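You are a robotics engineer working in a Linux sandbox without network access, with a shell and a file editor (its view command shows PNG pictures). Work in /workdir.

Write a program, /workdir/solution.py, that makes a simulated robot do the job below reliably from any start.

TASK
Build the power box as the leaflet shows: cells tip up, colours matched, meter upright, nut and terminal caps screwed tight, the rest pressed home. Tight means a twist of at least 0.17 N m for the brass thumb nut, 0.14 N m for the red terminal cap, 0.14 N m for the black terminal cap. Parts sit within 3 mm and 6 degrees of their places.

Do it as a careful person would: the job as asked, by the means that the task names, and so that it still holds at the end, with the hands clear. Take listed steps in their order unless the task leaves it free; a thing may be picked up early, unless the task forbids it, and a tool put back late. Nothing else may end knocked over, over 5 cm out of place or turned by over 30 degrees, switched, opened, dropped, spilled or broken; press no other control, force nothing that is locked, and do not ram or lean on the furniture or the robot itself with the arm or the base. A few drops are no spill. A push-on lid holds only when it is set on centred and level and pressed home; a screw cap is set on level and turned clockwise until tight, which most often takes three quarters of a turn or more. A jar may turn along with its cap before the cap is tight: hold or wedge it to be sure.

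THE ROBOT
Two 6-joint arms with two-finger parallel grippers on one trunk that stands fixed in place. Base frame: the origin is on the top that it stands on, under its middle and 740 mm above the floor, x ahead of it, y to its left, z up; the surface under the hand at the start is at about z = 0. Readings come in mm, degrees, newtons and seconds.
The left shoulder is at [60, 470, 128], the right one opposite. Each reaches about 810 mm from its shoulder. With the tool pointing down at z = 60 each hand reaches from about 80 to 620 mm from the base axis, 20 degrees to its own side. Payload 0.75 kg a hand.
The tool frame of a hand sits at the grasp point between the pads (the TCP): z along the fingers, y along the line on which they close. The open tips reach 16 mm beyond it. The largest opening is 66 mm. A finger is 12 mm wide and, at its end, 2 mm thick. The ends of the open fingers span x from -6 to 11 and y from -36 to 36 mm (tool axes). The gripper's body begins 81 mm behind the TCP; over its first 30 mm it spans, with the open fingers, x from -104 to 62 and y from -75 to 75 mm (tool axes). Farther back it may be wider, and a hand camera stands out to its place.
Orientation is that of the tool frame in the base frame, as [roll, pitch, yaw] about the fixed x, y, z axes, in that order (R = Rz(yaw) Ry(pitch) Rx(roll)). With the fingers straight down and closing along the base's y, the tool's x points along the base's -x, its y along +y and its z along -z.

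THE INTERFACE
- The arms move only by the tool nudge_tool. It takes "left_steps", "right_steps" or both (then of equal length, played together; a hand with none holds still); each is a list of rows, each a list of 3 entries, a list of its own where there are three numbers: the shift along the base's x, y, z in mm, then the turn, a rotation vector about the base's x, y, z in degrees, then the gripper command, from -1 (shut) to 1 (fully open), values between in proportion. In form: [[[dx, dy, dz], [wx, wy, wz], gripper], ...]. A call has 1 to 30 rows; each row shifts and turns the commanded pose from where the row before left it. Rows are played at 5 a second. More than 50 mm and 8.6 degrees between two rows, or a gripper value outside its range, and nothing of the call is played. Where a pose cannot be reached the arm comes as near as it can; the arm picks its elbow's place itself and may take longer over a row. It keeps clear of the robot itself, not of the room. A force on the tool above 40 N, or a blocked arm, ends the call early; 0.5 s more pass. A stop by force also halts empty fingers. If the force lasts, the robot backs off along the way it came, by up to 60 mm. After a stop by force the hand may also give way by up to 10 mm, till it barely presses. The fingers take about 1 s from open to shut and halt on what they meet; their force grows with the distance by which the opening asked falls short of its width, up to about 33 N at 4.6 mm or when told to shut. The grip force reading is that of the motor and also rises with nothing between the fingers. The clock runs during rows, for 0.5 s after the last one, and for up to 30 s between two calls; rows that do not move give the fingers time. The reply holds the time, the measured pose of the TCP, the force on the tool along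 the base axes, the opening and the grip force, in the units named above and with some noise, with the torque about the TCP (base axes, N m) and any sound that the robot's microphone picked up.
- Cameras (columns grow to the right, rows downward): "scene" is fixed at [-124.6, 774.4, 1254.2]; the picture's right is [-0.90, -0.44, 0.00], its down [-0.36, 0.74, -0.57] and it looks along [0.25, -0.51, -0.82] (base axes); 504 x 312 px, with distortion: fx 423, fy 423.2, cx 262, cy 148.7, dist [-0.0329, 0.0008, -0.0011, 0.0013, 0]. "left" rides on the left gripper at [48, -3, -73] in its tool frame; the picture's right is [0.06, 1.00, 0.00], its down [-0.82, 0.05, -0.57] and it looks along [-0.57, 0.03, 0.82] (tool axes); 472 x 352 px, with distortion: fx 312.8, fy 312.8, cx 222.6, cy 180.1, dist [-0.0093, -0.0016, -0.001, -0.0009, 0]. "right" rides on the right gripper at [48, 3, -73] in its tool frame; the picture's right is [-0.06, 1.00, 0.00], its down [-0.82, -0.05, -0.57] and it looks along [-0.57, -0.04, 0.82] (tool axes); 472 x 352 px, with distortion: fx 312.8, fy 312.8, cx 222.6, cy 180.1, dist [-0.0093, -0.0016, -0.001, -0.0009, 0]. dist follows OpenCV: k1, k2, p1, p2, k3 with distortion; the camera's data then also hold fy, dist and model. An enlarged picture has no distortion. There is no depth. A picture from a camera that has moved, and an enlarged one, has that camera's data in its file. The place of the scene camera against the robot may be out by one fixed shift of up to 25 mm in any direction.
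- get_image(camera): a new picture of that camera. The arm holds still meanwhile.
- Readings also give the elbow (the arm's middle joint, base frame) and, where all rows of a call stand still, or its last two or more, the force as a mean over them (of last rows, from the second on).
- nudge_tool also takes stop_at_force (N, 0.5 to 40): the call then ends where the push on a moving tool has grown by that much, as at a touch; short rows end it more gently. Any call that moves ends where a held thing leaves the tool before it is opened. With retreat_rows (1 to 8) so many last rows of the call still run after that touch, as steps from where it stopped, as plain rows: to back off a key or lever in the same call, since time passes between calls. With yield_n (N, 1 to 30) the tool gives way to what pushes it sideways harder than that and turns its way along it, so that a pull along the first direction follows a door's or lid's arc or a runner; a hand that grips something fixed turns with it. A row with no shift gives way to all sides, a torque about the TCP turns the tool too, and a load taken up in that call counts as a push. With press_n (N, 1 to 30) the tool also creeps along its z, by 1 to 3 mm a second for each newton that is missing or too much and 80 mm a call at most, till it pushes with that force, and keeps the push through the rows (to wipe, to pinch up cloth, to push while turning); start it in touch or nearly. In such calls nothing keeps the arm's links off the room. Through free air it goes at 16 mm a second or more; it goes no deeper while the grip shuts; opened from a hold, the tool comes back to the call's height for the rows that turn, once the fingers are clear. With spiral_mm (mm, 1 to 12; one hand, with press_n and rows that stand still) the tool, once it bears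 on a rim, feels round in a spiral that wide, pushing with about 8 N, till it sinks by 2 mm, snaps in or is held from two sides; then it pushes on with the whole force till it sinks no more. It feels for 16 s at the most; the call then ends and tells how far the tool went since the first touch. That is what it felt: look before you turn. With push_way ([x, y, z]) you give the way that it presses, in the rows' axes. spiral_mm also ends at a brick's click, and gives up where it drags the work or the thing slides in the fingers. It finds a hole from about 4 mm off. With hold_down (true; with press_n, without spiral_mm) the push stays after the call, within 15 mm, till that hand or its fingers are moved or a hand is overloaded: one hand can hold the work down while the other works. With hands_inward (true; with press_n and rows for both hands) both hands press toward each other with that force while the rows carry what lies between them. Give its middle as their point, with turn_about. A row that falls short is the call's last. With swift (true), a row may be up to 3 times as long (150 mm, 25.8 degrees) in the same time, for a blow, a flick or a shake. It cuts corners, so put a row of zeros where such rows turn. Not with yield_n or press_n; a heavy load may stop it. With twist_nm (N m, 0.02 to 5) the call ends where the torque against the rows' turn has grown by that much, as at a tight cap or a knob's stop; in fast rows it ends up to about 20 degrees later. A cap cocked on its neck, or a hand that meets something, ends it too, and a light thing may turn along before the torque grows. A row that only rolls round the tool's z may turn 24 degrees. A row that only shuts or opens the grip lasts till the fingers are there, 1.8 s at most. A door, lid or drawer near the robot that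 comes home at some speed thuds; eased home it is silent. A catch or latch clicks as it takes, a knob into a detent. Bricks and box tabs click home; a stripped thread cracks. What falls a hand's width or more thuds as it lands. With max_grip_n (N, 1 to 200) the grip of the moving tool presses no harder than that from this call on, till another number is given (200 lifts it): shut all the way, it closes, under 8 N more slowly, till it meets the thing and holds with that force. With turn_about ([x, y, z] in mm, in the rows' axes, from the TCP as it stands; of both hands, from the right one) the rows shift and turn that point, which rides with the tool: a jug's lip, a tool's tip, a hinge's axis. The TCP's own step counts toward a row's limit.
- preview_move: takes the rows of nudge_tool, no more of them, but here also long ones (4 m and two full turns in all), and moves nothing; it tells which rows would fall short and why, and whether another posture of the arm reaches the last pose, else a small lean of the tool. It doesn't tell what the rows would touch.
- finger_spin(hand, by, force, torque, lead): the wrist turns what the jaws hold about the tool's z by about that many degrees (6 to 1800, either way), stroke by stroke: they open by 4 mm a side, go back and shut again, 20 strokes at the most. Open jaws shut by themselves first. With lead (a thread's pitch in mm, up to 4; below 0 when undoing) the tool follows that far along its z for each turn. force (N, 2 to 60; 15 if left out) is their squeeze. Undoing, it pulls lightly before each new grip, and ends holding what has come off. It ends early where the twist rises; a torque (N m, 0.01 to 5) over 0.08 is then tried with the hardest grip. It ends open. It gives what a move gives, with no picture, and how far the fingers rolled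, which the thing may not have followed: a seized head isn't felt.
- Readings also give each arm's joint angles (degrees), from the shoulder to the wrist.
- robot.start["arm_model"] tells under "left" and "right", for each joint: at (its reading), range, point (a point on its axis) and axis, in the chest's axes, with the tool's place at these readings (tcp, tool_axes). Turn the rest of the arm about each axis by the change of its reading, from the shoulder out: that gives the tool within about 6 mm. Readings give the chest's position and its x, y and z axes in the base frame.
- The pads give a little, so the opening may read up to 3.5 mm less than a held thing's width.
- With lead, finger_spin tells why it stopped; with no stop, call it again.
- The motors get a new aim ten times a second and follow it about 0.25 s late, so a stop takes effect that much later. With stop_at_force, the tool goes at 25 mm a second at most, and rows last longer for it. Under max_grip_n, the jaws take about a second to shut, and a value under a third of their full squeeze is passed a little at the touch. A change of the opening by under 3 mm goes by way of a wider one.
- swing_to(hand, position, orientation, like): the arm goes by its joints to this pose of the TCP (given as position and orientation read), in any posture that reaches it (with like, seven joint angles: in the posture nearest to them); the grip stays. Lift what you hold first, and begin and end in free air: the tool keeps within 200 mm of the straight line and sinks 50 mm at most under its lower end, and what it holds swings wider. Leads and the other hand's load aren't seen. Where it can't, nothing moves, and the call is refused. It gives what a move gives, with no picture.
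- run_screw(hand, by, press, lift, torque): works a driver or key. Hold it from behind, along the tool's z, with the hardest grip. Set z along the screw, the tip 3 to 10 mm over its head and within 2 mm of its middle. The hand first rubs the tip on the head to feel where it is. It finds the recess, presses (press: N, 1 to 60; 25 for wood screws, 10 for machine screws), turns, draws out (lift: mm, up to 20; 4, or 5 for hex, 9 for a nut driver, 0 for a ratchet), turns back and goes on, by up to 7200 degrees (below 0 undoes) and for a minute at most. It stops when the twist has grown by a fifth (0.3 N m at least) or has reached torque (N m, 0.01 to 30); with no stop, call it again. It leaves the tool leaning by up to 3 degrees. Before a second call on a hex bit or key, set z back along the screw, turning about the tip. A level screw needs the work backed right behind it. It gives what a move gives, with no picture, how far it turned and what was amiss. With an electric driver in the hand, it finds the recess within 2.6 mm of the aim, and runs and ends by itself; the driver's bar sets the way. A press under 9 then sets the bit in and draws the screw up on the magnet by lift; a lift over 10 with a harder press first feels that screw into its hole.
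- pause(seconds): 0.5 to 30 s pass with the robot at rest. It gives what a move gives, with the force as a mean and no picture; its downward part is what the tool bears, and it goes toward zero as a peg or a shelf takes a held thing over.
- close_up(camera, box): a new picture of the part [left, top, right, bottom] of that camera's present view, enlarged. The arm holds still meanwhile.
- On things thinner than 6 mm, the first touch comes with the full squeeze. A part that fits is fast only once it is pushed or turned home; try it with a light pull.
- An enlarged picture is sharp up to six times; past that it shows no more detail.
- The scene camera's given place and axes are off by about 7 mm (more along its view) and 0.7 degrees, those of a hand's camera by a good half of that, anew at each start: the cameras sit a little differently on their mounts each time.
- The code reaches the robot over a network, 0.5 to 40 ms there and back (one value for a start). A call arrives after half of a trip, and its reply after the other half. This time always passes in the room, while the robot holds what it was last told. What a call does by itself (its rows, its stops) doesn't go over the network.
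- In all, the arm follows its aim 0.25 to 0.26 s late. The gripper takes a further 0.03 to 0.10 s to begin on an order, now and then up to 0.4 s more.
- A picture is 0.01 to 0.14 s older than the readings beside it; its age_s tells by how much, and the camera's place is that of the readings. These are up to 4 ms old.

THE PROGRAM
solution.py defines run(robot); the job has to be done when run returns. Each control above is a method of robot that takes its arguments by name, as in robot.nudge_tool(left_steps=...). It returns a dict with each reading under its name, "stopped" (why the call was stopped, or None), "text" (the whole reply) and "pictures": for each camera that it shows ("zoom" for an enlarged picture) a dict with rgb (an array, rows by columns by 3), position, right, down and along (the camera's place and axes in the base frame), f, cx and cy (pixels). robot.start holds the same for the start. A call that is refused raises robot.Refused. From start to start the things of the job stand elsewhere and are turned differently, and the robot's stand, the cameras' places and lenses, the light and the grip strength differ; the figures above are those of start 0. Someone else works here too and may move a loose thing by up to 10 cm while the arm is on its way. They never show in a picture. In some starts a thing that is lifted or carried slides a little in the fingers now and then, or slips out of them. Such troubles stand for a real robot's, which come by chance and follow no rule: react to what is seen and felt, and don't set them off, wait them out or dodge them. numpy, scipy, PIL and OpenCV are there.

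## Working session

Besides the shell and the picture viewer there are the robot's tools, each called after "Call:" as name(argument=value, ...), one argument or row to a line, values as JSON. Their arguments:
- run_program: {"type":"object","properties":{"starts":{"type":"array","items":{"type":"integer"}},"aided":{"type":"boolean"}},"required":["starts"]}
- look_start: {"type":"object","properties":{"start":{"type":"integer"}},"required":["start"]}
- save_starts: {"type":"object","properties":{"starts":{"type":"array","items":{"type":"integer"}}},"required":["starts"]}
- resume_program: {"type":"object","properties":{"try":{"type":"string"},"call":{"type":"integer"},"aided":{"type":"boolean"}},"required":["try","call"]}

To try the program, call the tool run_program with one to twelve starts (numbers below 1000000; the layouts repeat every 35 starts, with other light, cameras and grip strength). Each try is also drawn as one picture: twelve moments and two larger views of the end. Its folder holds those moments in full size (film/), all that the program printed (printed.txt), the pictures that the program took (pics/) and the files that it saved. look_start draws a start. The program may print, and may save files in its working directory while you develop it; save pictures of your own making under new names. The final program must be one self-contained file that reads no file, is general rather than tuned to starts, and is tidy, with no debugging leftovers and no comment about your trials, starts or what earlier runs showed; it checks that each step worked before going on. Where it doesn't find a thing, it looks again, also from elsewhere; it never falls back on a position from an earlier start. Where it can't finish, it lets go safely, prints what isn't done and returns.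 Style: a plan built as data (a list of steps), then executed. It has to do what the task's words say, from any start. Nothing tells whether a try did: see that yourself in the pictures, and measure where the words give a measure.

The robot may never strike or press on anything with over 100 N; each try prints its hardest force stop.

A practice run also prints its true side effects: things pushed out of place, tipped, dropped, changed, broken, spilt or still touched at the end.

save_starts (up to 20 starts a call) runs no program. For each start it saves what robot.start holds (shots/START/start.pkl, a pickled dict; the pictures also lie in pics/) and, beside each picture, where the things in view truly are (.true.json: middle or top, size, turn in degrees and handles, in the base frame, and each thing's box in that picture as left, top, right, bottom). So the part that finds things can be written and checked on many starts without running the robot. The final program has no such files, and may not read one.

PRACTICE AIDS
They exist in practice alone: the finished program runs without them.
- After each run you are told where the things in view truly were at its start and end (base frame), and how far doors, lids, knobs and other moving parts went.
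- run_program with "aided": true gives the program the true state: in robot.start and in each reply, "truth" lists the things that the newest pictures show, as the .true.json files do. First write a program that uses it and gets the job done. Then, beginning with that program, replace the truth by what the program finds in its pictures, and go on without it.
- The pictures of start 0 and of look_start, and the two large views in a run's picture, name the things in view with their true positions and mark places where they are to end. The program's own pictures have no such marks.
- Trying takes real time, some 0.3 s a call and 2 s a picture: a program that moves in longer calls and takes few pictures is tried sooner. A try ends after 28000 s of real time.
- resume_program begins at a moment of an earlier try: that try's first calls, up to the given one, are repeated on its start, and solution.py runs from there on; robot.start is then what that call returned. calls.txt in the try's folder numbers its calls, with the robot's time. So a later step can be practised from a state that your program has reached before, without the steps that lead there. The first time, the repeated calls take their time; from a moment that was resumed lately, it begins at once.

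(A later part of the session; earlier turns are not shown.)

Call:
run_program(
  starts=[12,13,14,15,16,17,18,19,20,21,22,23],
  aided=true,
)

```text
start 12: the program ran to its end; ended at 1434 s after 1226 calls; force stops 0; side effects: none; picture: runs/027_start12/film.png
truly, at the start (base frame, mm): power box base middle [345.0, -10.0, 53.0], turned -90.0 degrees; battery cell middle [454.0, 298.0, 33.0], turned -146.0 degrees; battery cell middle [508.0, 271.0, 33.0], turned 54.0 degrees; battery cell middle [179.0, 165.0, 33.0], turned -61.0 degrees; battery cell middle [473.0, 189.0, 9.0], turned -94.0 degrees; battery cell middle [209.0, 214.0, 9.0], turned -83.0 degrees; battery cell middle [146.0, 205.0, 33.0], turned -156.0 degrees; contact plate middle [329.0, -216.0, 14.0], turned -98.0 degrees; brass thumb nut middle [165.0, -147.0, 8.0], turned 32.0 degrees; red fuse middle [314.0, 397.0, 17.0], turned -134.0 degrees; blue fuse middle [350.0, 329.0, 22.0], turned 5.0 degrees; yellow fuse middle [390.0, 412.0, 17.0], turned -8.0 degrees; relay middle [219.0, 53.0, 18.0], turned 62.0 degrees; relay middle [102.0, 6.0, 18.0], turned 127.0 degrees; finned charger middle [460.0, 87.0, 8.0], turned -56.0 degrees; power box hood middle [487.0, -313.0, 68.0], turned -81.0 degrees
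truly, at the end (base frame, mm): power box base middle [341.0, -5.0, 53.0], turned -89.0 degrees; battery cell middle [313.0, 46.0, 52.0], turned -151.0 degrees; battery cell middle [312.0, 72.0, 52.0], turned -115.0 degrees; battery cell middle [313.0, 20.0, 52.0], turned -109.0 degrees; battery cell middle [366.0, 73.0, 52.0], turned -152.0 degrees; contact plate middle [340.0, 46.0, 89.0], turned -88.0 degrees; red fuse middle [314.0, -11.0, 38.0], turned 91.0 degrees; blue fuse middle [314.0, -32.0, 38.0], turned -89.0 degrees; yellow fuse middle [315.0, -53.0, 38.0], turned -90.0 degrees; finned charger middle [342.0, -85.0, 49.0], turned 91.0 degrees; power box hood middle [341.0, -5.0, 80.0], turned -89.0 degrees; volt meter middle [369.0, -79.0, 115.0], turned -89.0 degrees; charging outlet middle [313.0, -79.0, 115.0], turned 91.0 degrees; switch knob middle [341.0, -41.0, 125.0], turned -10.0 degrees; red terminal cap middle [310.0, 65.0, 129.0], turned -98.0 degrees; black terminal cap middle [370.0, 65.0, 129.0], turned 125.0 degrees

start 13: the program ran to its end; ended at 1466 s after 1199 calls; force stops 0; side effects: none; picture: runs/027_start13/film.png
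truly, at the start (base frame, mm): power box base middle [404.0, -24.0, 53.0], turned -104.0 degrees; battery cell middle [352.0, 306.0, 38.0], turned -57.0 degrees; battery cell middle [45.0, 193.0, 33.0], turned -126.0 degrees; battery cell middle [245.0, 136.0, 33.0], turned 143.0 degrees; battery cell middle [107.0, 93.0, 33.0], turned 111.0 degrees; battery cell middle [299.0, 399.0, 33.0], turned -110.0 degrees; battery cell middle [250.0, 15.0, 33.0], turned 100.0 degrees; contact plate middle [258.0, -163.0, 14.0], turned -94.0 degrees; brass thumb nut middle [249.0, -283.0, 8.0], turned -98.0 degrees; red fuse middle [344.0, 197.0, 10.0], turned 21.0 degrees; blue fuse middle [489.0, 334.0, 17.0], turned 125.0 degrees; relay middle [146.0, 20.0, 18.0], turned -123.0 degrees; relay middle [126.0, -67.0, 18.0], turned 74.0 degrees; finned charger middle [227.0, 391.0, 8.0], turned -8.0 degrees; power box hood middle [410.0, -272.0, 68.0], turned -86.0 degrees; volt meter middle [163.0, -238.0, 13.0], turned -165.0 degrees
truly, at the end (base frame, mm): power box base middle [403.0, -22.0, 53.0], turned -103.0 degrees; battery cell middle [383.0, 9.0, 52.0], turned -43.0 degrees; battery cell middle [389.0, 34.0, 52.0], turned 150.0 degrees; battery cell middle [394.0, 59.0, 52.0], turned 115.0 degrees; red fuse middle [375.0, -22.0, 38.0], turned -104.0 degrees; blue fuse middle [370.0, -42.0, 38.0], turned 77.0 degrees; relay middle [418.0, -71.0, 40.0], turned 166.0 degrees; relay middle [425.0, -39.0, 40.0], turned 77.0 degrees; finned charger middle [384.0, -100.0, 49.0], turned -103.0 degrees; power box hood middle [403.0, -22.0, 80.0], turned -103.0 degrees; volt meter middle [413.0, -101.0, 115.0], turned -103.0 degrees; charging outlet middle [358.0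, -88.0, 115.0], turned -103.0 degrees; switch knob middle [394.0, -57.0, 125.0], turned -134.0 degrees; red terminal cap middle [389.0, 53.0, 129.0], turned 121.0 degrees; black terminal cap middle [448.0, 39.0, 129.0], turned 7.0 degrees; charcoal cartridge middle [355.0, 475.0, 22.0], turned -90.0 degrees

start 14: the program ran to its end; ended at 1314 s after 1182 calls; force stops 1, the hardest at 47 N; side effects: none; picture: runs/027_start14/film.png
truly, at the start (base frame, mm): power box base middle [347.0, -127.0, 53.0], turned -178.0 degrees; battery cell middle [288.0, -1.0, 33.0], turned -111.0 degrees; battery cell middle [506.0, 237.0, 33.0], turned 38.0 degrees; battery cell middle [419.0, 45.0, 33.0], turned -165.0 degrees; battery cell middle [301.0, 196.0, 38.0], turned -95.0 degrees; battery cell middle [145.0, 188.0, 33.0], turned 53.0 degrees; battery cell middle [126.0, 258.0, 33.0], turned -82.0 degrees; contact plate middle [216.0, -249.0, 14.0], turned -89.0 degrees; brass thumb nut middle [93.0, -123.0, 8.0], turned 116.0 degrees; red fuse middle [211.0, 102.0, 22.0], turned 171.0 degrees; blue fuse middle [149.0, 363.0, 17.0], turned -106.0 degrees; yellow fuse middle [80.0, 17.0, 17.0], turned -107.0 degrees; relay middle [163.0, 30.0, 18.0], turned 8.0 degrees; relay middle [314.0, 346.0, 18.0], turned -156.0 degrees; finned charger middle [70.0, 189.0, 8.0], turned -39.0 degrees; power box hood middle [385.0, -310.0, 68.0], turned -90.0 degrees
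truly, at the end (base frame, mm): power box base middle [345.0, -133.0, 53.0], turned 179.0 degrees; battery cell middle [422.0, -108.0, 52.0], turned 144.0 degrees; battery cell middle [422.0, -161.0, 52.0], turned -69.0 degrees; battery cell middle [396.0, -107.0, 52.0], turned -136.0 degrees; battery cell middle [370.0, -107.0, 52.0], turned 33.0 degrees; battery cell middle [370.0, -160.0, 52.0], turned -5.0 degrees; battery cell middle [395.0, -161.0, 52.0], turned -74.0 degrees; contact plate middle [395.0, -135.0, 89.0], turned 179.0 degrees; brass thumb nut middle [396.0, -134.0, 100.0], turned 8.0 degrees; red fuse middle [339.0, -105.0, 39.0], turned -1.0 degrees; blue fuse middle [318.0, -106.0, 38.0], turned -1.0 degrees; yellow fuse middle [297.0, -105.0, 38.0], turned -1.0 degrees; relay middle [333.0, -159.0, 41.0], turned -91.0 degrees; relay middle [300.0, -158.0, 40.0], turned 89.0 degrees; finned charger middle [265.0, -129.0, 52.0], turned -1.0 degrees; power box hood middle [385.0, -310.0, 68.0], turned -90.0 degrees
capped

start 15: the program ran to its end; ended at 1231 s after 1110 calls; force stops 0; side effects: none; picture: runs/027_start15/film.png
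truly, at the start (base frame, mm): power box base middle [334.0, 25.0, 53.0], turned 87.0 degrees; battery cell middle [232.0, 82.0, 33.0], turned 37.0 degrees; battery cell middle [154.0, 138.0, 33.0], turned 147.0 degrees; battery cell middle [371.0, 460.0, 33.0], turned -164.0 degrees; battery cell middle [178.0, 279.0, 33.0], turned 72.0 degrees; battery cell middle [131.0, 331.0, 33.0], turned 171.0 degrees; contact plate middle [194.0, -67.0, 14.0], turned -110.0 degrees; brass thumb nut middle [267.0, -151.0, 8.0], turned -131.0 degrees; red fuse middle [221.0, 386.0, 17.0], turned 129.0 degrees; blue fuse middle [567.0, 345.0, 17.0], turned 36.0 degrees; yellow fuse middle [455.0, 136.0, 17.0], turned 106.0 degrees; relay middle [190.0, 29.0, 18.0], turned -75.0 degrees; relay middle [450.0, -71.0, 18.0], turned -41.0 degrees; finned charger middle [269.0, 196.0, 13.0], turned 87.0 degrees; power box hood middle [403.0, -208.0, 68.0], turned -94.0 degrees; volt meter middle [402.0, -406.0, 13.0], turned -130.0 degrees
truly, at the end (base frame, mm): power box base middle [334.0, 25.0, 53.0], turned 87.0 degrees; blue fuse middle [362.0, 50.0, 38.0], turned 87.0 degrees; yellow fuse middle [363.0, 71.0, 38.0], turned 87.0 degrees; finned charger middle [338.0, 104.0, 49.0], turned -93.0 degrees; power box hood middle [334.0, 25.0, 80.0], turned 87.0 degrees; volt meter middle [310.0, 100.0, 115.0], turned 87.0 degrees; charging outlet middle [365.0, 97.0, 115.0], turned -93.0 degrees; switch knob middle [336.0, 61.0, 125.0], turned -119.0 degrees; red terminal cap middle [360.0, -47.0, 129.0], turned -99.0 degrees; black terminal cap middle [300.0, -44.0, 129.0], turned 34.0 degrees; charcoal cartridge middle [355.0, 525.0, 22.0], turned -90.0 degrees; funnel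 lid middle [450.0, 475.0, 14.0], turned -90.0 degrees; gravel cartridge middle [260.0, 525.0, 22.0], turned -90.0 degrees; parts holder middle [357.0, 287.0, 10.0], turned -92.0 degrees; thumb nut middle [455.0, 555.0, 8.0], turned -90.0 degrees; sand cartridge middle [355.0, 615.0, 22.0], turned -90.0 degrees

start 16: the program ran to its end; ended at 1197 s after 1077 calls; force stops 0; side effects: none; picture: runs/027_start16/film.png
truly, at the start (base frame, mm): power box base middle [345.0, -16.0, 53.0], turned 84.0 degrees; battery cell middle [381.0, 127.0, 33.0], turned -99.0 degrees; battery cell middle [480.0, 252.0, 33.0], turned -107.0 degrees; battery cell middle [155.0, 70.0, 33.0], turned -21.0 degrees; battery cell middle [165.0, 238.0, 33.0], turned -164.0 degrees; battery cell middle [194.0, 365.0, 33.0], turned 122.0 degrees; contact plate middle [238.0, -216.0, 14.0], turned -91.0 degrees; brass thumb nut middle [269.0, -479.0, 8.0], turned 48.0 degrees; red fuse middle [149.0, 140.0, 17.0], turned -42.0 degrees; blue fuse middle [476.0, 194.0, 17.0], turned -153.0 degrees; yellow fuse middle [369.0, 209.0, 22.0], turned -68.0 degrees; relay middle [184.0, 313.0, 18.0], turned 112.0 degrees; relay middle [231.0, 79.0, 18.0], turned -149.0 degrees; finned charger middle [477.0, 85.0, 8.0], turned -172.0 degrees; power box hood middle [519.0, -324.0, 68.0], turned 23.0 degrees; volt meter middle [147.0, -300.0, 13.0], turned -38.0 degrees
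truly, at the end (base frame, mm): power box base middle [344.0, -16.0, 53.0], turned 84.0 degrees; battery cell middle [363.0, -95.0, 52.0], turned -30.0 degrees; battery cell middle [315.0, -38.0, 52.0], turned -130.0 degrees; blue fuse middle [374.0, 8.0, 39.0], turned 84.0 degrees; yellow fuse middle [376.0, 29.0, 38.0], turned 83.0 degrees; finned charger middle [353.0, 64.0, 49.0], turned -97.0 degrees; power box hood middle [344.0, -16.0, 80.0], turned 83.0 degrees; volt meter middle [325.0, 61.0, 115.0], turned 83.0 degrees; charging outlet middle [381.0, 54.0, 115.0], turned -97.0 degrees; switch knob middle [349.0, 20.0, 125.0], turned -137.0 degrees; red terminal cap middle [366.0, -89.0, 129.0], turned 102.0 degrees; black terminal cap middle [307.0, -82.0, 129.0], turned 168.0 degrees; charcoal cartridge middle [355.0, 475.0, 22.0], turned -90.0 degrees; funnel lid middle [450.0, 425.0, 14.0], turned -90.0 degrees; gravel cartridge middle [260.0, 475.0, 22.0], turned -90.0 degrees; thumb nut middle [455.0, 505.0, 8.0], turned -90.0 degrees

start 17: the program ran to its end; ended at 1300 s after 1104 calls; force stops 0; side effects: none; picture: runs/027_start17/film.png
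truly, at the start (base frame, mm): power box base middle [348.0, -18.0, 53.0], turned -89.0 degrees; battery cell middle [153.0, 66.0, 33.0], turned -34.0 degrees; battery cell middle [184.0, 228.0, 33.0], turned -165.0 degrees; battery cell middle [217.0, 127.0, 9.0], turned 128.0 degrees; battery cell middle [159.0, 319.0, 33.0], turned 26.0 degrees; battery cell middle [267.0, 402.0, 33.0], turned 78.0 degrees; battery cell middle [462.0, -35.0, 33.0], turned -88.0 degrees; contact plate middle [272.0, -214.0, 14.0], turned -99.0 degrees; brass thumb nut middle [62.0, -180.0, 8.0], turned 13.0 degrees; red fuse middle [225.0, 301.0, 17.0], turned 62.0 degrees; blue fuse middle [163.0, 178.0, 17.0], turned -46.0 degrees; yellow fuse middle [490.0, 297.0, 17.0], turned -113.0 degrees; relay middle [466.0, 66.0, 18.0], turned 64.0 degrees; relay middle [204.0, 351.0, 18.0], turned -46.0 degrees; finned charger middle [176.0, -30.0, 8.0], turned 91.0 degrees; power box hood middle [552.0, -338.0, 68.0], turned -38.0 degrees
truly, at the end (base frame, mm): power box base middle [347.0, -17.0, 53.0], turned -89.0 degrees; battery cell middle [318.0, 60.0, 52.0], turned 159.0 degrees; battery cell middle [320.0, 8.0, 52.0], turned -55.0 degrees; battery cell middle [319.0, 34.0, 52.0], turned 69.0 degrees; red fuse middle [320.0, -23.0, 38.0], turned 91.0 degrees; blue fuse middle [320.0, -44.0, 38.0], turned -89.0 degrees; yellow fuse middle [320.0, -65.0, 38.0], turned -89.0 degrees; relay middle [373.0, -27.0, 40.0], turned 91.0 degrees; finned charger middle [349.0, -97.0, 49.0], turned -89.0 degrees; power box hood middle [347.0, -17.0, 80.0], turned -88.0 degrees; volt meter middle [377.0, -90.0, 115.0], turned -88.0 degrees; charging outlet middle [321.0, -92.0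, 115.0], turned -88.0 degrees; switch knob middle [348.0, -53.0, 125.0], turned -127.0 degrees; red terminal cap middle [314.0, 52.0, 129.0], turned 160.0 degrees; black terminal cap middle [374.0, 54.0, 129.0], turned 111.0 degrees; charcoal cartridge middle [355.0, 475.0, 22.0], turned -90.0 degrees

start 18: the program ran to its end; ended at 1557 s after 1418 calls; force stops 0; side effects: none; picture: runs/027_start18/film.png
truly, at the start (base frame, mm): power box base middle [340.0, -18.0, 53.0], turned -91.0 degrees; battery cell middle [114.0, -14.0, 33.0], turned 152.0 degrees; battery cell middle [257.0, 385.0, 9.0], turned -2.0 degrees; battery cell middle [464.0, 220.0, 33.0], turned 98.0 degrees; battery cell middle [339.0, 245.0, 38.0], turned -104.0 degrees; battery cell middle [133.0, 37.0, 33.0], turned -92.0 degrees; battery cell middle [330.0, 136.0, 33.0], turned 19.0 degrees; contact plate middle [263.0, -204.0, 14.0], turned -93.0 degrees; brass thumb nut middle [178.0, -174.0, 8.0], turned 124.0 degrees; red fuse middle [105.0, 80.0, 17.0], turned 1.0 degrees; blue fuse middle [497.0, 250.0, 17.0], turned -170.0 degrees; yellow fuse middle [292.0, 412.0, 17.0], turned 54.0 degrees; relay middle [565.0, 282.0, 18.0], turned 103.0 degrees; relay middle [202.0, 214.0, 18.0], turned -68.0 degrees; finned charger middle [333.0, 355.0, 8.0], turned -90.0 degrees; power box hood middle [469.0, -336.0, 68.0], turned 97.0 degrees
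truly, at the end (base frame, mm): power box base middle [337.0, -15.0, 53.0], turned -90.0 degrees; battery cell middle [310.0, 10.0, 52.0], turned -136.0 degrees; battery cell middle [364.0, 62.0, 52.0], turned 95.0 degrees; battery cell middle [364.0, 10.0, 52.0], turned -172.0 degrees; battery cell middle [310.0, 36.0, 52.0], turned 30.0 degrees; blue fuse middle [309.0, -42.0, 38.0], turned 90.0 degrees; relay middle [363.0, -27.0, 40.0], turned -91.0 degrees; finned charger middle [336.0, -95.0, 49.0], turned 90.0 degrees; power box hood middle [337.0, -15.0, 80.0], turned -90.0 degrees; volt meter middle [365.0, -89.0, 115.0], turned -90.0 degrees; charging outlet middle [309.0, -89.0, 115.0], turned 90.0 degrees; switch knob middle [337.0, -51.0, 125.0], turned -109.0 degrees; red terminal cap middle [307.0, 55.0, 129.0], turned 132.0 degrees; black terminal cap middle [367.0, 55.0, 129.0], turned 161.0 degrees; charcoal cartridge middle [355.0, 475.0, 22.0], turned -90.0 degrees; funnel lid middle [450.0, 425.0, 14.0], turned -90.0 degrees

start 19: the program ran to its end; ended at 1618 s after 1297 calls; force stops 0; side effects: none; picture: runs/027_start19/film.png
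truly, at the start (base frame, mm): power box base middle [332.0, -1.0, 53.0], turned -87.0 degrees; battery cell middle [270.0, 190.0, 38.0], turned -77.0 degrees; battery cell middle [425.0, 98.0, 33.0], turned -112.0 degrees; battery cell middle [481.0, 153.0, 33.0], turned 10.0 degrees; battery cell middle [111.0, 75.0, 33.0], turned 139.0 degrees; battery cell middle [574.0, 284.0, 33.0], turned 17.0 degrees; battery cell middle [425.0, 49.0, 33.0], turned -6.0 degrees; contact plate middle [129.0, -99.0, 14.0], turned -81.0 degrees; brass thumb nut middle [319.0, -245.0, 8.0], turned 120.0 degrees; red fuse middle [160.0, 103.0, 17.0], turned 41.0 degrees; yellow fuse middle [464.0, 103.0, 17.0], turned 7.0 degrees; relay middle [200.0, 43.0, 18.0], turned 67.0 degrees; relay middle [389.0, 386.0, 18.0], turned -168.0 degrees; finned charger middle [444.0, -148.0, 8.0], turned 178.0 degrees; power box hood middle [496.0, -351.0, 68.0], turned 102.0 degrees; volt meter middle [220.0, -63.0, 13.0], turned 124.0 degrees
truly, at the end (base frame, mm): power box base middle [331.0, 0.0, 53.0], turned -87.0 degrees; battery cell middle [304.0, 24.0, 52.0], turned -92.0 degrees; battery cell middle [357.0, 26.0, 52.0], turned -173.0 degrees; battery cell middle [301.0, 76.0, 52.0], turned 70.0 degrees; battery cell middle [355.0, 78.0, 52.0], turned 0.0 degrees; contact plate middle [328.0, 51.0, 89.0], turned -87.0 degrees; yellow fuse middle [306.0, -50.0, 38.0], turned -87.0 degrees; finned charger middle [335.0, -80.0, 49.0], turned -87.0 degrees; power box hood middle [331.0, 0.0, 80.0], turned -87.0 degrees; volt meter middle [363.0, -73.0, 115.0], turned -87.0 degrees; charging outlet middle [307.0, -75.0, 115.0], turned 92.0 degrees; switch knob middle [333.0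, -36.0, 125.0], turned -109.0 degrees; red terminal cap middle [298.0, 68.0, 129.0], turned -61.0 degrees; black terminal cap middle [358.0, 71.0, 129.0], turned -92.0 degrees; charcoal cartridge middle [355.0, 475.0, 22.0], turned -90.0 degrees; funnel lid middle [450.0, 425.0, 14.0], turned -90.0 degrees

start 20: the program ran to its end; ended at 1324 s after 1123 calls; force stops 0; side effects: none; picture: runs/027_start20/film.png
truly, at the start (base frame, mm): power box base middle [266.0, 21.0, 53.0], turned -38.0 degrees; battery cell middle [386.0, 368.0, 9.0], turned -178.0 degrees; battery cell middle [289.0, 366.0, 9.0], turned -165.0 degrees; battery cell middle [371.0, 408.0, 9.0], turned 122.0 degrees; battery cell middle [450.0, 182.0, 33.0], turned 78.0 degrees; battery cell middle [450.0, 132.0, 33.0], turned -28.0 degrees; contact plate middle [337.0, -226.0, 14.0], turned -63.0 degrees; brass thumb nut middle [457.0, -111.0, 8.0], turned -26.0 degrees; red fuse middle [404.0, 210.0, 22.0], turned 155.0 degrees; blue fuse middle [193.0, 371.0, 17.0], turned 127.0 degrees; relay middle [480.0, 261.0, 13.0], turned 124.0 degrees; relay middle [121.0, 249.0, 18.0], turned -113.0 degrees; finned charger middle [345.0, 222.0, 33.0], turned -137.0 degrees; power box hood middle [503.0, -302.0, 68.0], turned 1.0 degrees; charging outlet middle [223.0, -201.0, 13.0], turned -18.0 degrees; switch knob middle [307.0, -121.0, 9.0], turned 23.0 degrees
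truly, at the end (base frame, mm): power box base middle [263.0, 24.0, 53.0], turned -40.0 degrees; battery cell middle [187.0, 53.0, 52.0], turned 36.0 degrees; battery cell middle [227.0, 20.0, 52.0], turned 107.0 degrees; battery cell middle [207.0, 36.0, 52.0], turned -154.0 degrees; contact plate middle [224.0, 56.0, 89.0], turned 140.0 degrees; red fuse middle [251.0, 0.0, 38.0], turned 140.0 degrees; relay middle [314.0, 16.0, 40.0], turned -40.0 degrees; finned charger middle [325.0, -27.0, 49.0], turned -40.0 degrees; power box hood middle [263.0, 24.0, 80.0], turned -40.0 degrees; volt meter middle [338.0, -2.0, 115.0], turned -40.0 degrees; charging outlet middle [302.0, -45.0, 115.0], turned -40.0 degrees; switch knob middle [291.0, 1.0, 125.0], turned 33.0 degrees; red terminal cap middle [191.0, 46.0, 129.0], turned 134.0 degrees; black terminal cap middle [229.0, 92.0, 129.0], turned 150.0 degrees; charcoal cartridge middle [356.0, 479.0, 22.0], turned -89.0 degrees; funnel lid middle [450.0, 425.0, 14.0], turned -90.0 degrees

start 21: the program ran to its end; ended at 1320 s after 1063 calls; force stops 0; side effects: none; picture: runs/027_start21/film.png
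truly, at the start (base frame, mm): power box base middle [371.0, 20.0, 53.0], turned -96.0 degrees; battery cell middle [182.0, 129.0, 33.0], turned 152.0 degrees; battery cell middle [512.0, 293.0, 33.0], turned -61.0 degrees; battery cell middle [570.0, 327.0, 33.0], turned 143.0 degrees; battery cell middle [270.0, 393.0, 33.0], turned -20.0 degrees; battery cell middle [121.0, 135.0, 33.0], turned -44.0 degrees; battery cell middle [252.0, 159.0, 38.0], turned 42.0 degrees; contact plate middle [313.0, -170.0, 14.0], turned -66.0 degrees; brass thumb nut middle [455.0, -138.0, 8.0], turned 161.0 degrees; red fuse middle [191.0, 220.0, 17.0], turned -45.0 degrees; blue fuse middle [85.0, -15.0, 17.0], turned -134.0 degrees; yellow fuse middle [265.0, 3.0, 17.0], turned -80.0 degrees; relay middle [165.0, 269.0, 18.0], turned 107.0 degrees; relay middle [478.0, 229.0, 13.0], turned -71.0 degrees; finned charger middle [186.0, 14.0, 8.0], turned -54.0 degrees; power box hood middle [387.0, -314.0, 68.0], turned -4.0 degrees
truly, at the end (base frame, mm): power box base middle [371.0, 21.0, 53.0], turned -96.0 degrees; battery cell middle [349.0, 74.0, 52.0], turned 175.0 degrees; battery cell middle [352.0, 100.0, 52.0], turned -85.0 degrees; battery cell middle [346.0, 48.0, 52.0], turned 32.0 degrees; red fuse middle [344.0, 17.0, 38.0], turned -97.0 degrees; blue fuse middle [341.0, -3.0, 38.0], turned 85.0 degrees; yellow fuse middle [339.0, -24.0, 38.0], turned -96.0 degrees; relay middle [393.0, -26.0, 40.0], turned -5.0 degrees; finned charger middle [363.0, -59.0, 49.0], turned -95.0 degrees; power box hood middle [371.0, 21.0, 80.0], turned -96.0 degrees; volt meter middle [392.0, -56.0, 115.0], turned -96.0 degrees; charging outlet middle [336.0, -50.0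, 115.0], turned 84.0 degrees; switch knob middle [367.0, -15.0, 125.0], turned -139.0 degrees; red terminal cap middle [348.0, 93.0, 129.0], turned -137.0 degrees; black terminal cap middle [408.0, 87.0, 129.0], turned -79.0 degrees; charcoal cartridge middle [355.0, 475.0, 22.0], turned -90.0 degrees

start 22: the program ran to its end; ended at 1012 s after 821 calls; force stops 0; side effects: none; picture: runs/027_start22/film.png
truly, at the start (base frame, mm): power box base middle [382.0, -15.0, 53.0], turned -91.0 degrees; battery cell middle [531.0, 271.0, 33.0], turned 106.0 degrees; battery cell middle [572.0, 305.0, 33.0], turned 158.0 degrees; battery cell middle [450.0, 360.0, 33.0], turned -177.0 degrees; battery cell middle [271.0, 419.0, 33.0], turned 116.0 degrees; battery cell middle [470.0, 168.0, 33.0], turned 64.0 degrees; battery cell middle [89.0, 298.0, 33.0], turned 109.0 degrees; contact plate middle [276.0, -190.0, 14.0], turned -120.0 degrees; brass thumb nut middle [297.0, -439.0, 8.0], turned -7.0 degrees; red fuse middle [215.0, 164.0, 17.0], turned 96.0 degrees; blue fuse middle [335.0, 126.0, 17.0], turned -32.0 degrees; yellow fuse middle [480.0, 75.0, 17.0], turned -58.0 degrees; relay middle [61.0, 115.0, 18.0], turned 54.0 degrees; relay middle [175.0, 221.0, 18.0], turned 16.0 degrees; finned charger middle [203.0, 82.0, 8.0], turned 21.0 degrees; power box hood middle [457.0, -345.0, 68.0], turned -12.0 degrees
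truly, at the end (base frame, mm): power box base middle [381.0, -14.0, 53.0], turned -90.0 degrees; battery cell middle [354.0, 63.0, 52.0], turned 57.0 degrees; battery cell middle [409.0, 62.0, 52.0], turned 147.0 degrees; battery cell middle [355.0, 10.0, 52.0], turned 61.0 degrees; battery cell middle [408.0, 37.0, 52.0], turned 100.0 degrees; battery cell middle [355.0, 37.0, 52.0], turned 161.0 degrees; red fuse middle [354.0, -20.0, 38.0], turned 90.0 degrees; blue fuse middle [354.0, -41.0, 38.0], turned -91.0 degrees; yellow fuse middle [353.0, -62.0, 38.0], turned -91.0 degrees; relay middle [407.0, -59.0, 40.0], turned 0.0 degrees; finned charger middle [381.0, -95.0, 50.0], turned -90.0 degrees; power box hood middle [381.0, -14.0, 80.0], turned -90.0 degrees; volt meter middle [463.0, -162.0, 13.0], turned 100.0 degrees; charging outlet middle [187.0, -57.0, 13.0], turned 2.0 degrees; switch knob middle [485.0, 1.0, 9.0], turned 166.0 degrees; red terminal cap middle [383.0, -201.0, 10.0], turned -30.0 degrees
gave up knob no hand can take the knob to its place

start 23: the program ran to its end; ended at 1191 s after 1087 calls; force stops 0; side effects: none; picture: runs/027_start23/film.png
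truly, at the start (base frame, mm): power box base middle [327.0, -23.0, 53.0], turned -173.0 degrees; battery cell middle [426.0, 207.0, 38.0], turned -50.0 degrees; battery cell middle [382.0, 407.0, 33.0], turned 20.0 degrees; battery cell middle [277.0, 286.0, 38.0], turned -162.0 degrees; battery cell middle [353.0, 196.0, 38.0], turned 162.0 degrees; battery cell middle [320.0, 381.0, 33.0], turned 65.0 degrees; contact plate middle [248.0, -233.0, 14.0], turned -104.0 degrees; brass thumb nut middle [410.0, -195.0, 8.0], turned 147.0 degrees; red fuse middle [97.0, 212.0, 17.0], turned 69.0 degrees; blue fuse middle [415.0, 120.0, 17.0], turned -105.0 degrees; yellow fuse middle [168.0, 193.0, 17.0], turned 18.0 degrees; relay middle [479.0, -53.0, 18.0], turned 90.0 degrees; relay middle [289.0, 87.0, 18.0], turned -150.0 degrees; finned charger middle [104.0, 282.0, 8.0], turned -16.0 degrees; power box hood middle [535.0, -333.0, 68.0], turned -102.0 degrees; volt meter middle [217.0, -423.0, 13.0], turned 157.0 degrees
truly, at the end (base frame, mm): power box base middle [328.0, -24.0, 53.0], turned -174.0 degrees; battery cell middle [350.0, 5.0, 52.0], turned 14.0 degrees; battery cell middle [401.0, 11.0, 52.0], turned -176.0 degrees; battery cell middle [376.0, 8.0, 52.0], turned 22.0 degrees; brass thumb nut middle [378.0, -19.0, 100.0], turned 118.0 degrees; red fuse middle [319.0, 3.0, 38.0], turned 6.0 degrees; blue fuse middle [298.0, 0.0, 38.0], turned 6.0 degrees; yellow fuse middle [277.0, -3.0, 38.0], turned -174.0 degrees; relay middle [286.0, -55.0, 40.0], turned 6.0 degrees; relay middle [319.0, -51.0, 41.0], turned -174.0 degrees; finned charger middle [248.0, -33.0, 49.0], turned -174.0 degrees; power box hood middle [328.0, -24.0, 80.0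], turned -174.0 degrees; volt meter middle [257.0, -59.0, 115.0], turned -174.0 degrees; charging outlet middle [251.0, -4.0, 115.0], turned 6.0 degrees; switch knob middle [292.0, -28.0, 125.0], turned -121.0 degrees; red terminal cap middle [394.0, 13.0, 129.0], turned 158.0 degrees
```

```bash
cd /workdir && ./st 027 2>&1 | cut -c1-900 && wc -l src/*.py
```

```text
027_start12: ?| cel@290 t| cel@319 tt| cel@360 t| cel@392 t| cel@426 [434:cell is not where it was s]?t| cel@487 Pt| pla@539 t| nut@565 twwwwwww| redf@668 t| bluf@694 t| yelf@724 t| rel@748 t| rel@785 t| cha@815 PPt| hoo@883 tp| kno@921 t| out@946 t| met@977 t| redc@1001 tttw(pop)wwwwp| blac@1107 ttt(pop)wwwwwpp end@1226
027_start13: ?| cel@125 t| cel@159 t| cel@185 [198:cell slipped out of the fi]?t| cel@236 t| cel@271 t| cel@307 t| pla@345 t| nut@372 twwwwwww| redf@466 Pt| bluf@527 t| yelf@555 P[583:fingers missed the yellow ]P[611:yellow fuse is not where i]?Pt| rel@688 t| rel@723 t| cha@750 Pt| hoo@802 tp| kno@838 ttttt| out@911 t| met@942 t| redc@967 tw(pop)wwwwp| blac@1052 t(pop)w[1121:left arm was stopped: out ](pop)wwwwpp end@1199
027_start14: ?| cel@110 Pt| cel@158 t| cel@188 Pt| cel@241 t| cel@273 t| cel@302 ttttttttt| pla@442 t| nut@469 twwwwwww| redf@561 t| bluf@601 t| yelf@626 t| rel@660 t| rel@688 Pt| cha@730 (F)PtpC[812:charger does not sit in it][818:charger is not where it wa]?[902:charger is not where it wa]?[977:charger is not where it wa]??CAPPED end@1182
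027_start15: ?| cel@122 t| cel@150 t| cel@178 t| cel@207 t| cel@234 tpC| cel@287 t| pla@321 t| nut@348 twwwwwww| redf@452 t| bluf@483 t| yelf@518 t| rel@547 t| rel@576 t| cha@611 Pt| hoo@663 tp| kno@704 ttttttt(pop)p| out@813 t| met@845 t| redc@870 t(pop)w(pop)wwwwp| blac@956 ttttt(pop)w(pop)wwwwpp end@1110
027_start16: ?| cel@193 t| cel@220 t| cel@249 t| cel@281 t| cel@319 t| cel@347 t| pla@378 t| nut@405 twwwwwww| redf@482 t| bluf@513 t| yelf@548 t| rel@585 t| rel@610 t| cha@643 Pt| hoo@694 tp| kno@740 ttt| out@789 t| met@816 t(pop)(pop)pp| redc@866 tw(pop)wwwwp| blac@958 ttwwwww(pop)pp end@1077
027_start17: ?| cel@212 t| cel@245 ttt| cel@287 t| cel@314 t| cel@345 t| cel@376 t| pla@414 t| nut@444 twwwwwww| redf@534 t| bluf@565 t| yelf@592 t| rel@625 t| rel@657 [660:relay is not where it was ]?t| cha@704 Pt| hoo@761 tp| kno@799 t| out@829 tp| met@861 tp| redc@902 ttwww(pop)wwp| blac@992 t(pop)wwwwwpp end@1104
027_start18: ?| cel@176 ttttttttttt| cel@383 t| cel@423 t| cel@455 t| cel@490 t| cel@527 Pt| pla@579 ttt| nut@629 twwwwwww| redf@719 t| bluf@747 t| yelf@784 t| rel@820 Pt| rel@863 t| cha@897 Pt| hoo@960 tp| kno@1001 tttttt(pop)pp| out@1120 t| met@1144 t| redc@1175 ttttt(pop)wwwwwp| blac@1312 tw(pop)wwwwpp end@1418
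027_start19: ?| cel@148 t| cel@182 t| cel@210 t| cel@243 t| cel@274 t| cel@309 t| pla@342 t| nut@370 tttwwwwwww| redf@468 t| bluf@498 t| yelf@538 t| rel@565 t| rel@602 [605:relay is not where it was ]?t| cha@646 P[672:charger is not where it wa]?P[701:charger is not where it wa]?P[734:charger is not where it wa]?P[769:charger is not where it wa]?Pt| hoo@834 tp| kno@871 t| out@902 t| met@932 tt| redc@974 t(pop)wwwwwp| blac@1064 ttttttttttt(pop)wwwwwpp end@1297
027_start20: ?| cel@117 tttt| cel@178 [192:cell slipped out of the fi]?tt| cel@239 t| cel@274 t| cel@311 Pt| cel@363 t| pla@398 t| nut@429 twwwwwww| redf@517 t| bluf@548 t| yelf@576 t| rel@613 t| rel@640 Pt| cha@698 t| hoo@735 tp| kno@773 tttt| out@846 t| met@868 tp| redc@908 tt(pop)wwwwwp| blac@1011 ttt(pop)wwwwwpp end@1123
027_start21: ?| cel@125 t| cel@161 t| cel@196 t| cel@228 t| cel@265 t| cel@299 t| pla@335 t| nut@361 twwwwwww| redf@451 t| bluf@488 t| yelf@520 t| rel@546 t| rel@576 Pt| cha@633 P[658:right arm was stopped: out][667:charger is not where it wa]?[703:right arm was stopped: out]t| hoo@744 tp| kno@783 t| out@809 tp| met@841 t(pop)p| redc@876 t(pop)wwwwwp| blac@963 t(pop)w(pop)wwwwpp end@1063
027_start22: ?| cel@161 t| cel@199 t| cel@236 t| cel@263 t| cel@290 t| cel@331 t| pla@366 t| nut@394 twwwwwww| redf@481 t| bluf@522 t| yelf@561 t| rel@604 t| rel@636 Pt| cha@684 Pt| hoo@734 tp| kno@773 [773:no hand can take the knob ][779:no hand can take the knob ][785:no hand can take the knob ][791:no hand can take the knob ][797:no hand can take the knob ][803:no hand can take the knob ][809:no hand can take the knob ][815:no hand can take the knob ][821:no hand can take the knob ]GAVEUP end@821
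027_start23: ?| cel@113 t| cel@147 t| cel@183 t| cel@210 t| cel@243 t| cel@277 t| pla@320 t| nut@349 twwwwwww| redf@456 t| bluf@492 t| yelf@529 t| rel@563 t| rel@591 t| cha@618 Pt| hoo@670 tp| kno@706 t| out@735 tp| met@770 t| redc@801 ttttttt(pop)wwwwwp| blac@973 t(pop)wwwwwpp end@1087
   142 src/a_geom.py
   134 src/b_shape.py
    58 src/c_jaws.py
    57 src/c_parts.py
   307 src/d_vision.py
   284 src/e_arm.py
    71 src/f_calib.py
    93 src/g_kinds.py
   130 src/h_bench.py
    14 src/head.py
   123 src/i_route.py
   221 src/j_find.py
   271 src/k_scout.py
    37 src/kin0.py
   511 src/l_skills.py
    22 src/m_plan.py
   128 src/old_geom.py
    24 src/x_debug.py
    54 src/x_simple.py
    81 src/x_truth.py
  2762 total
```

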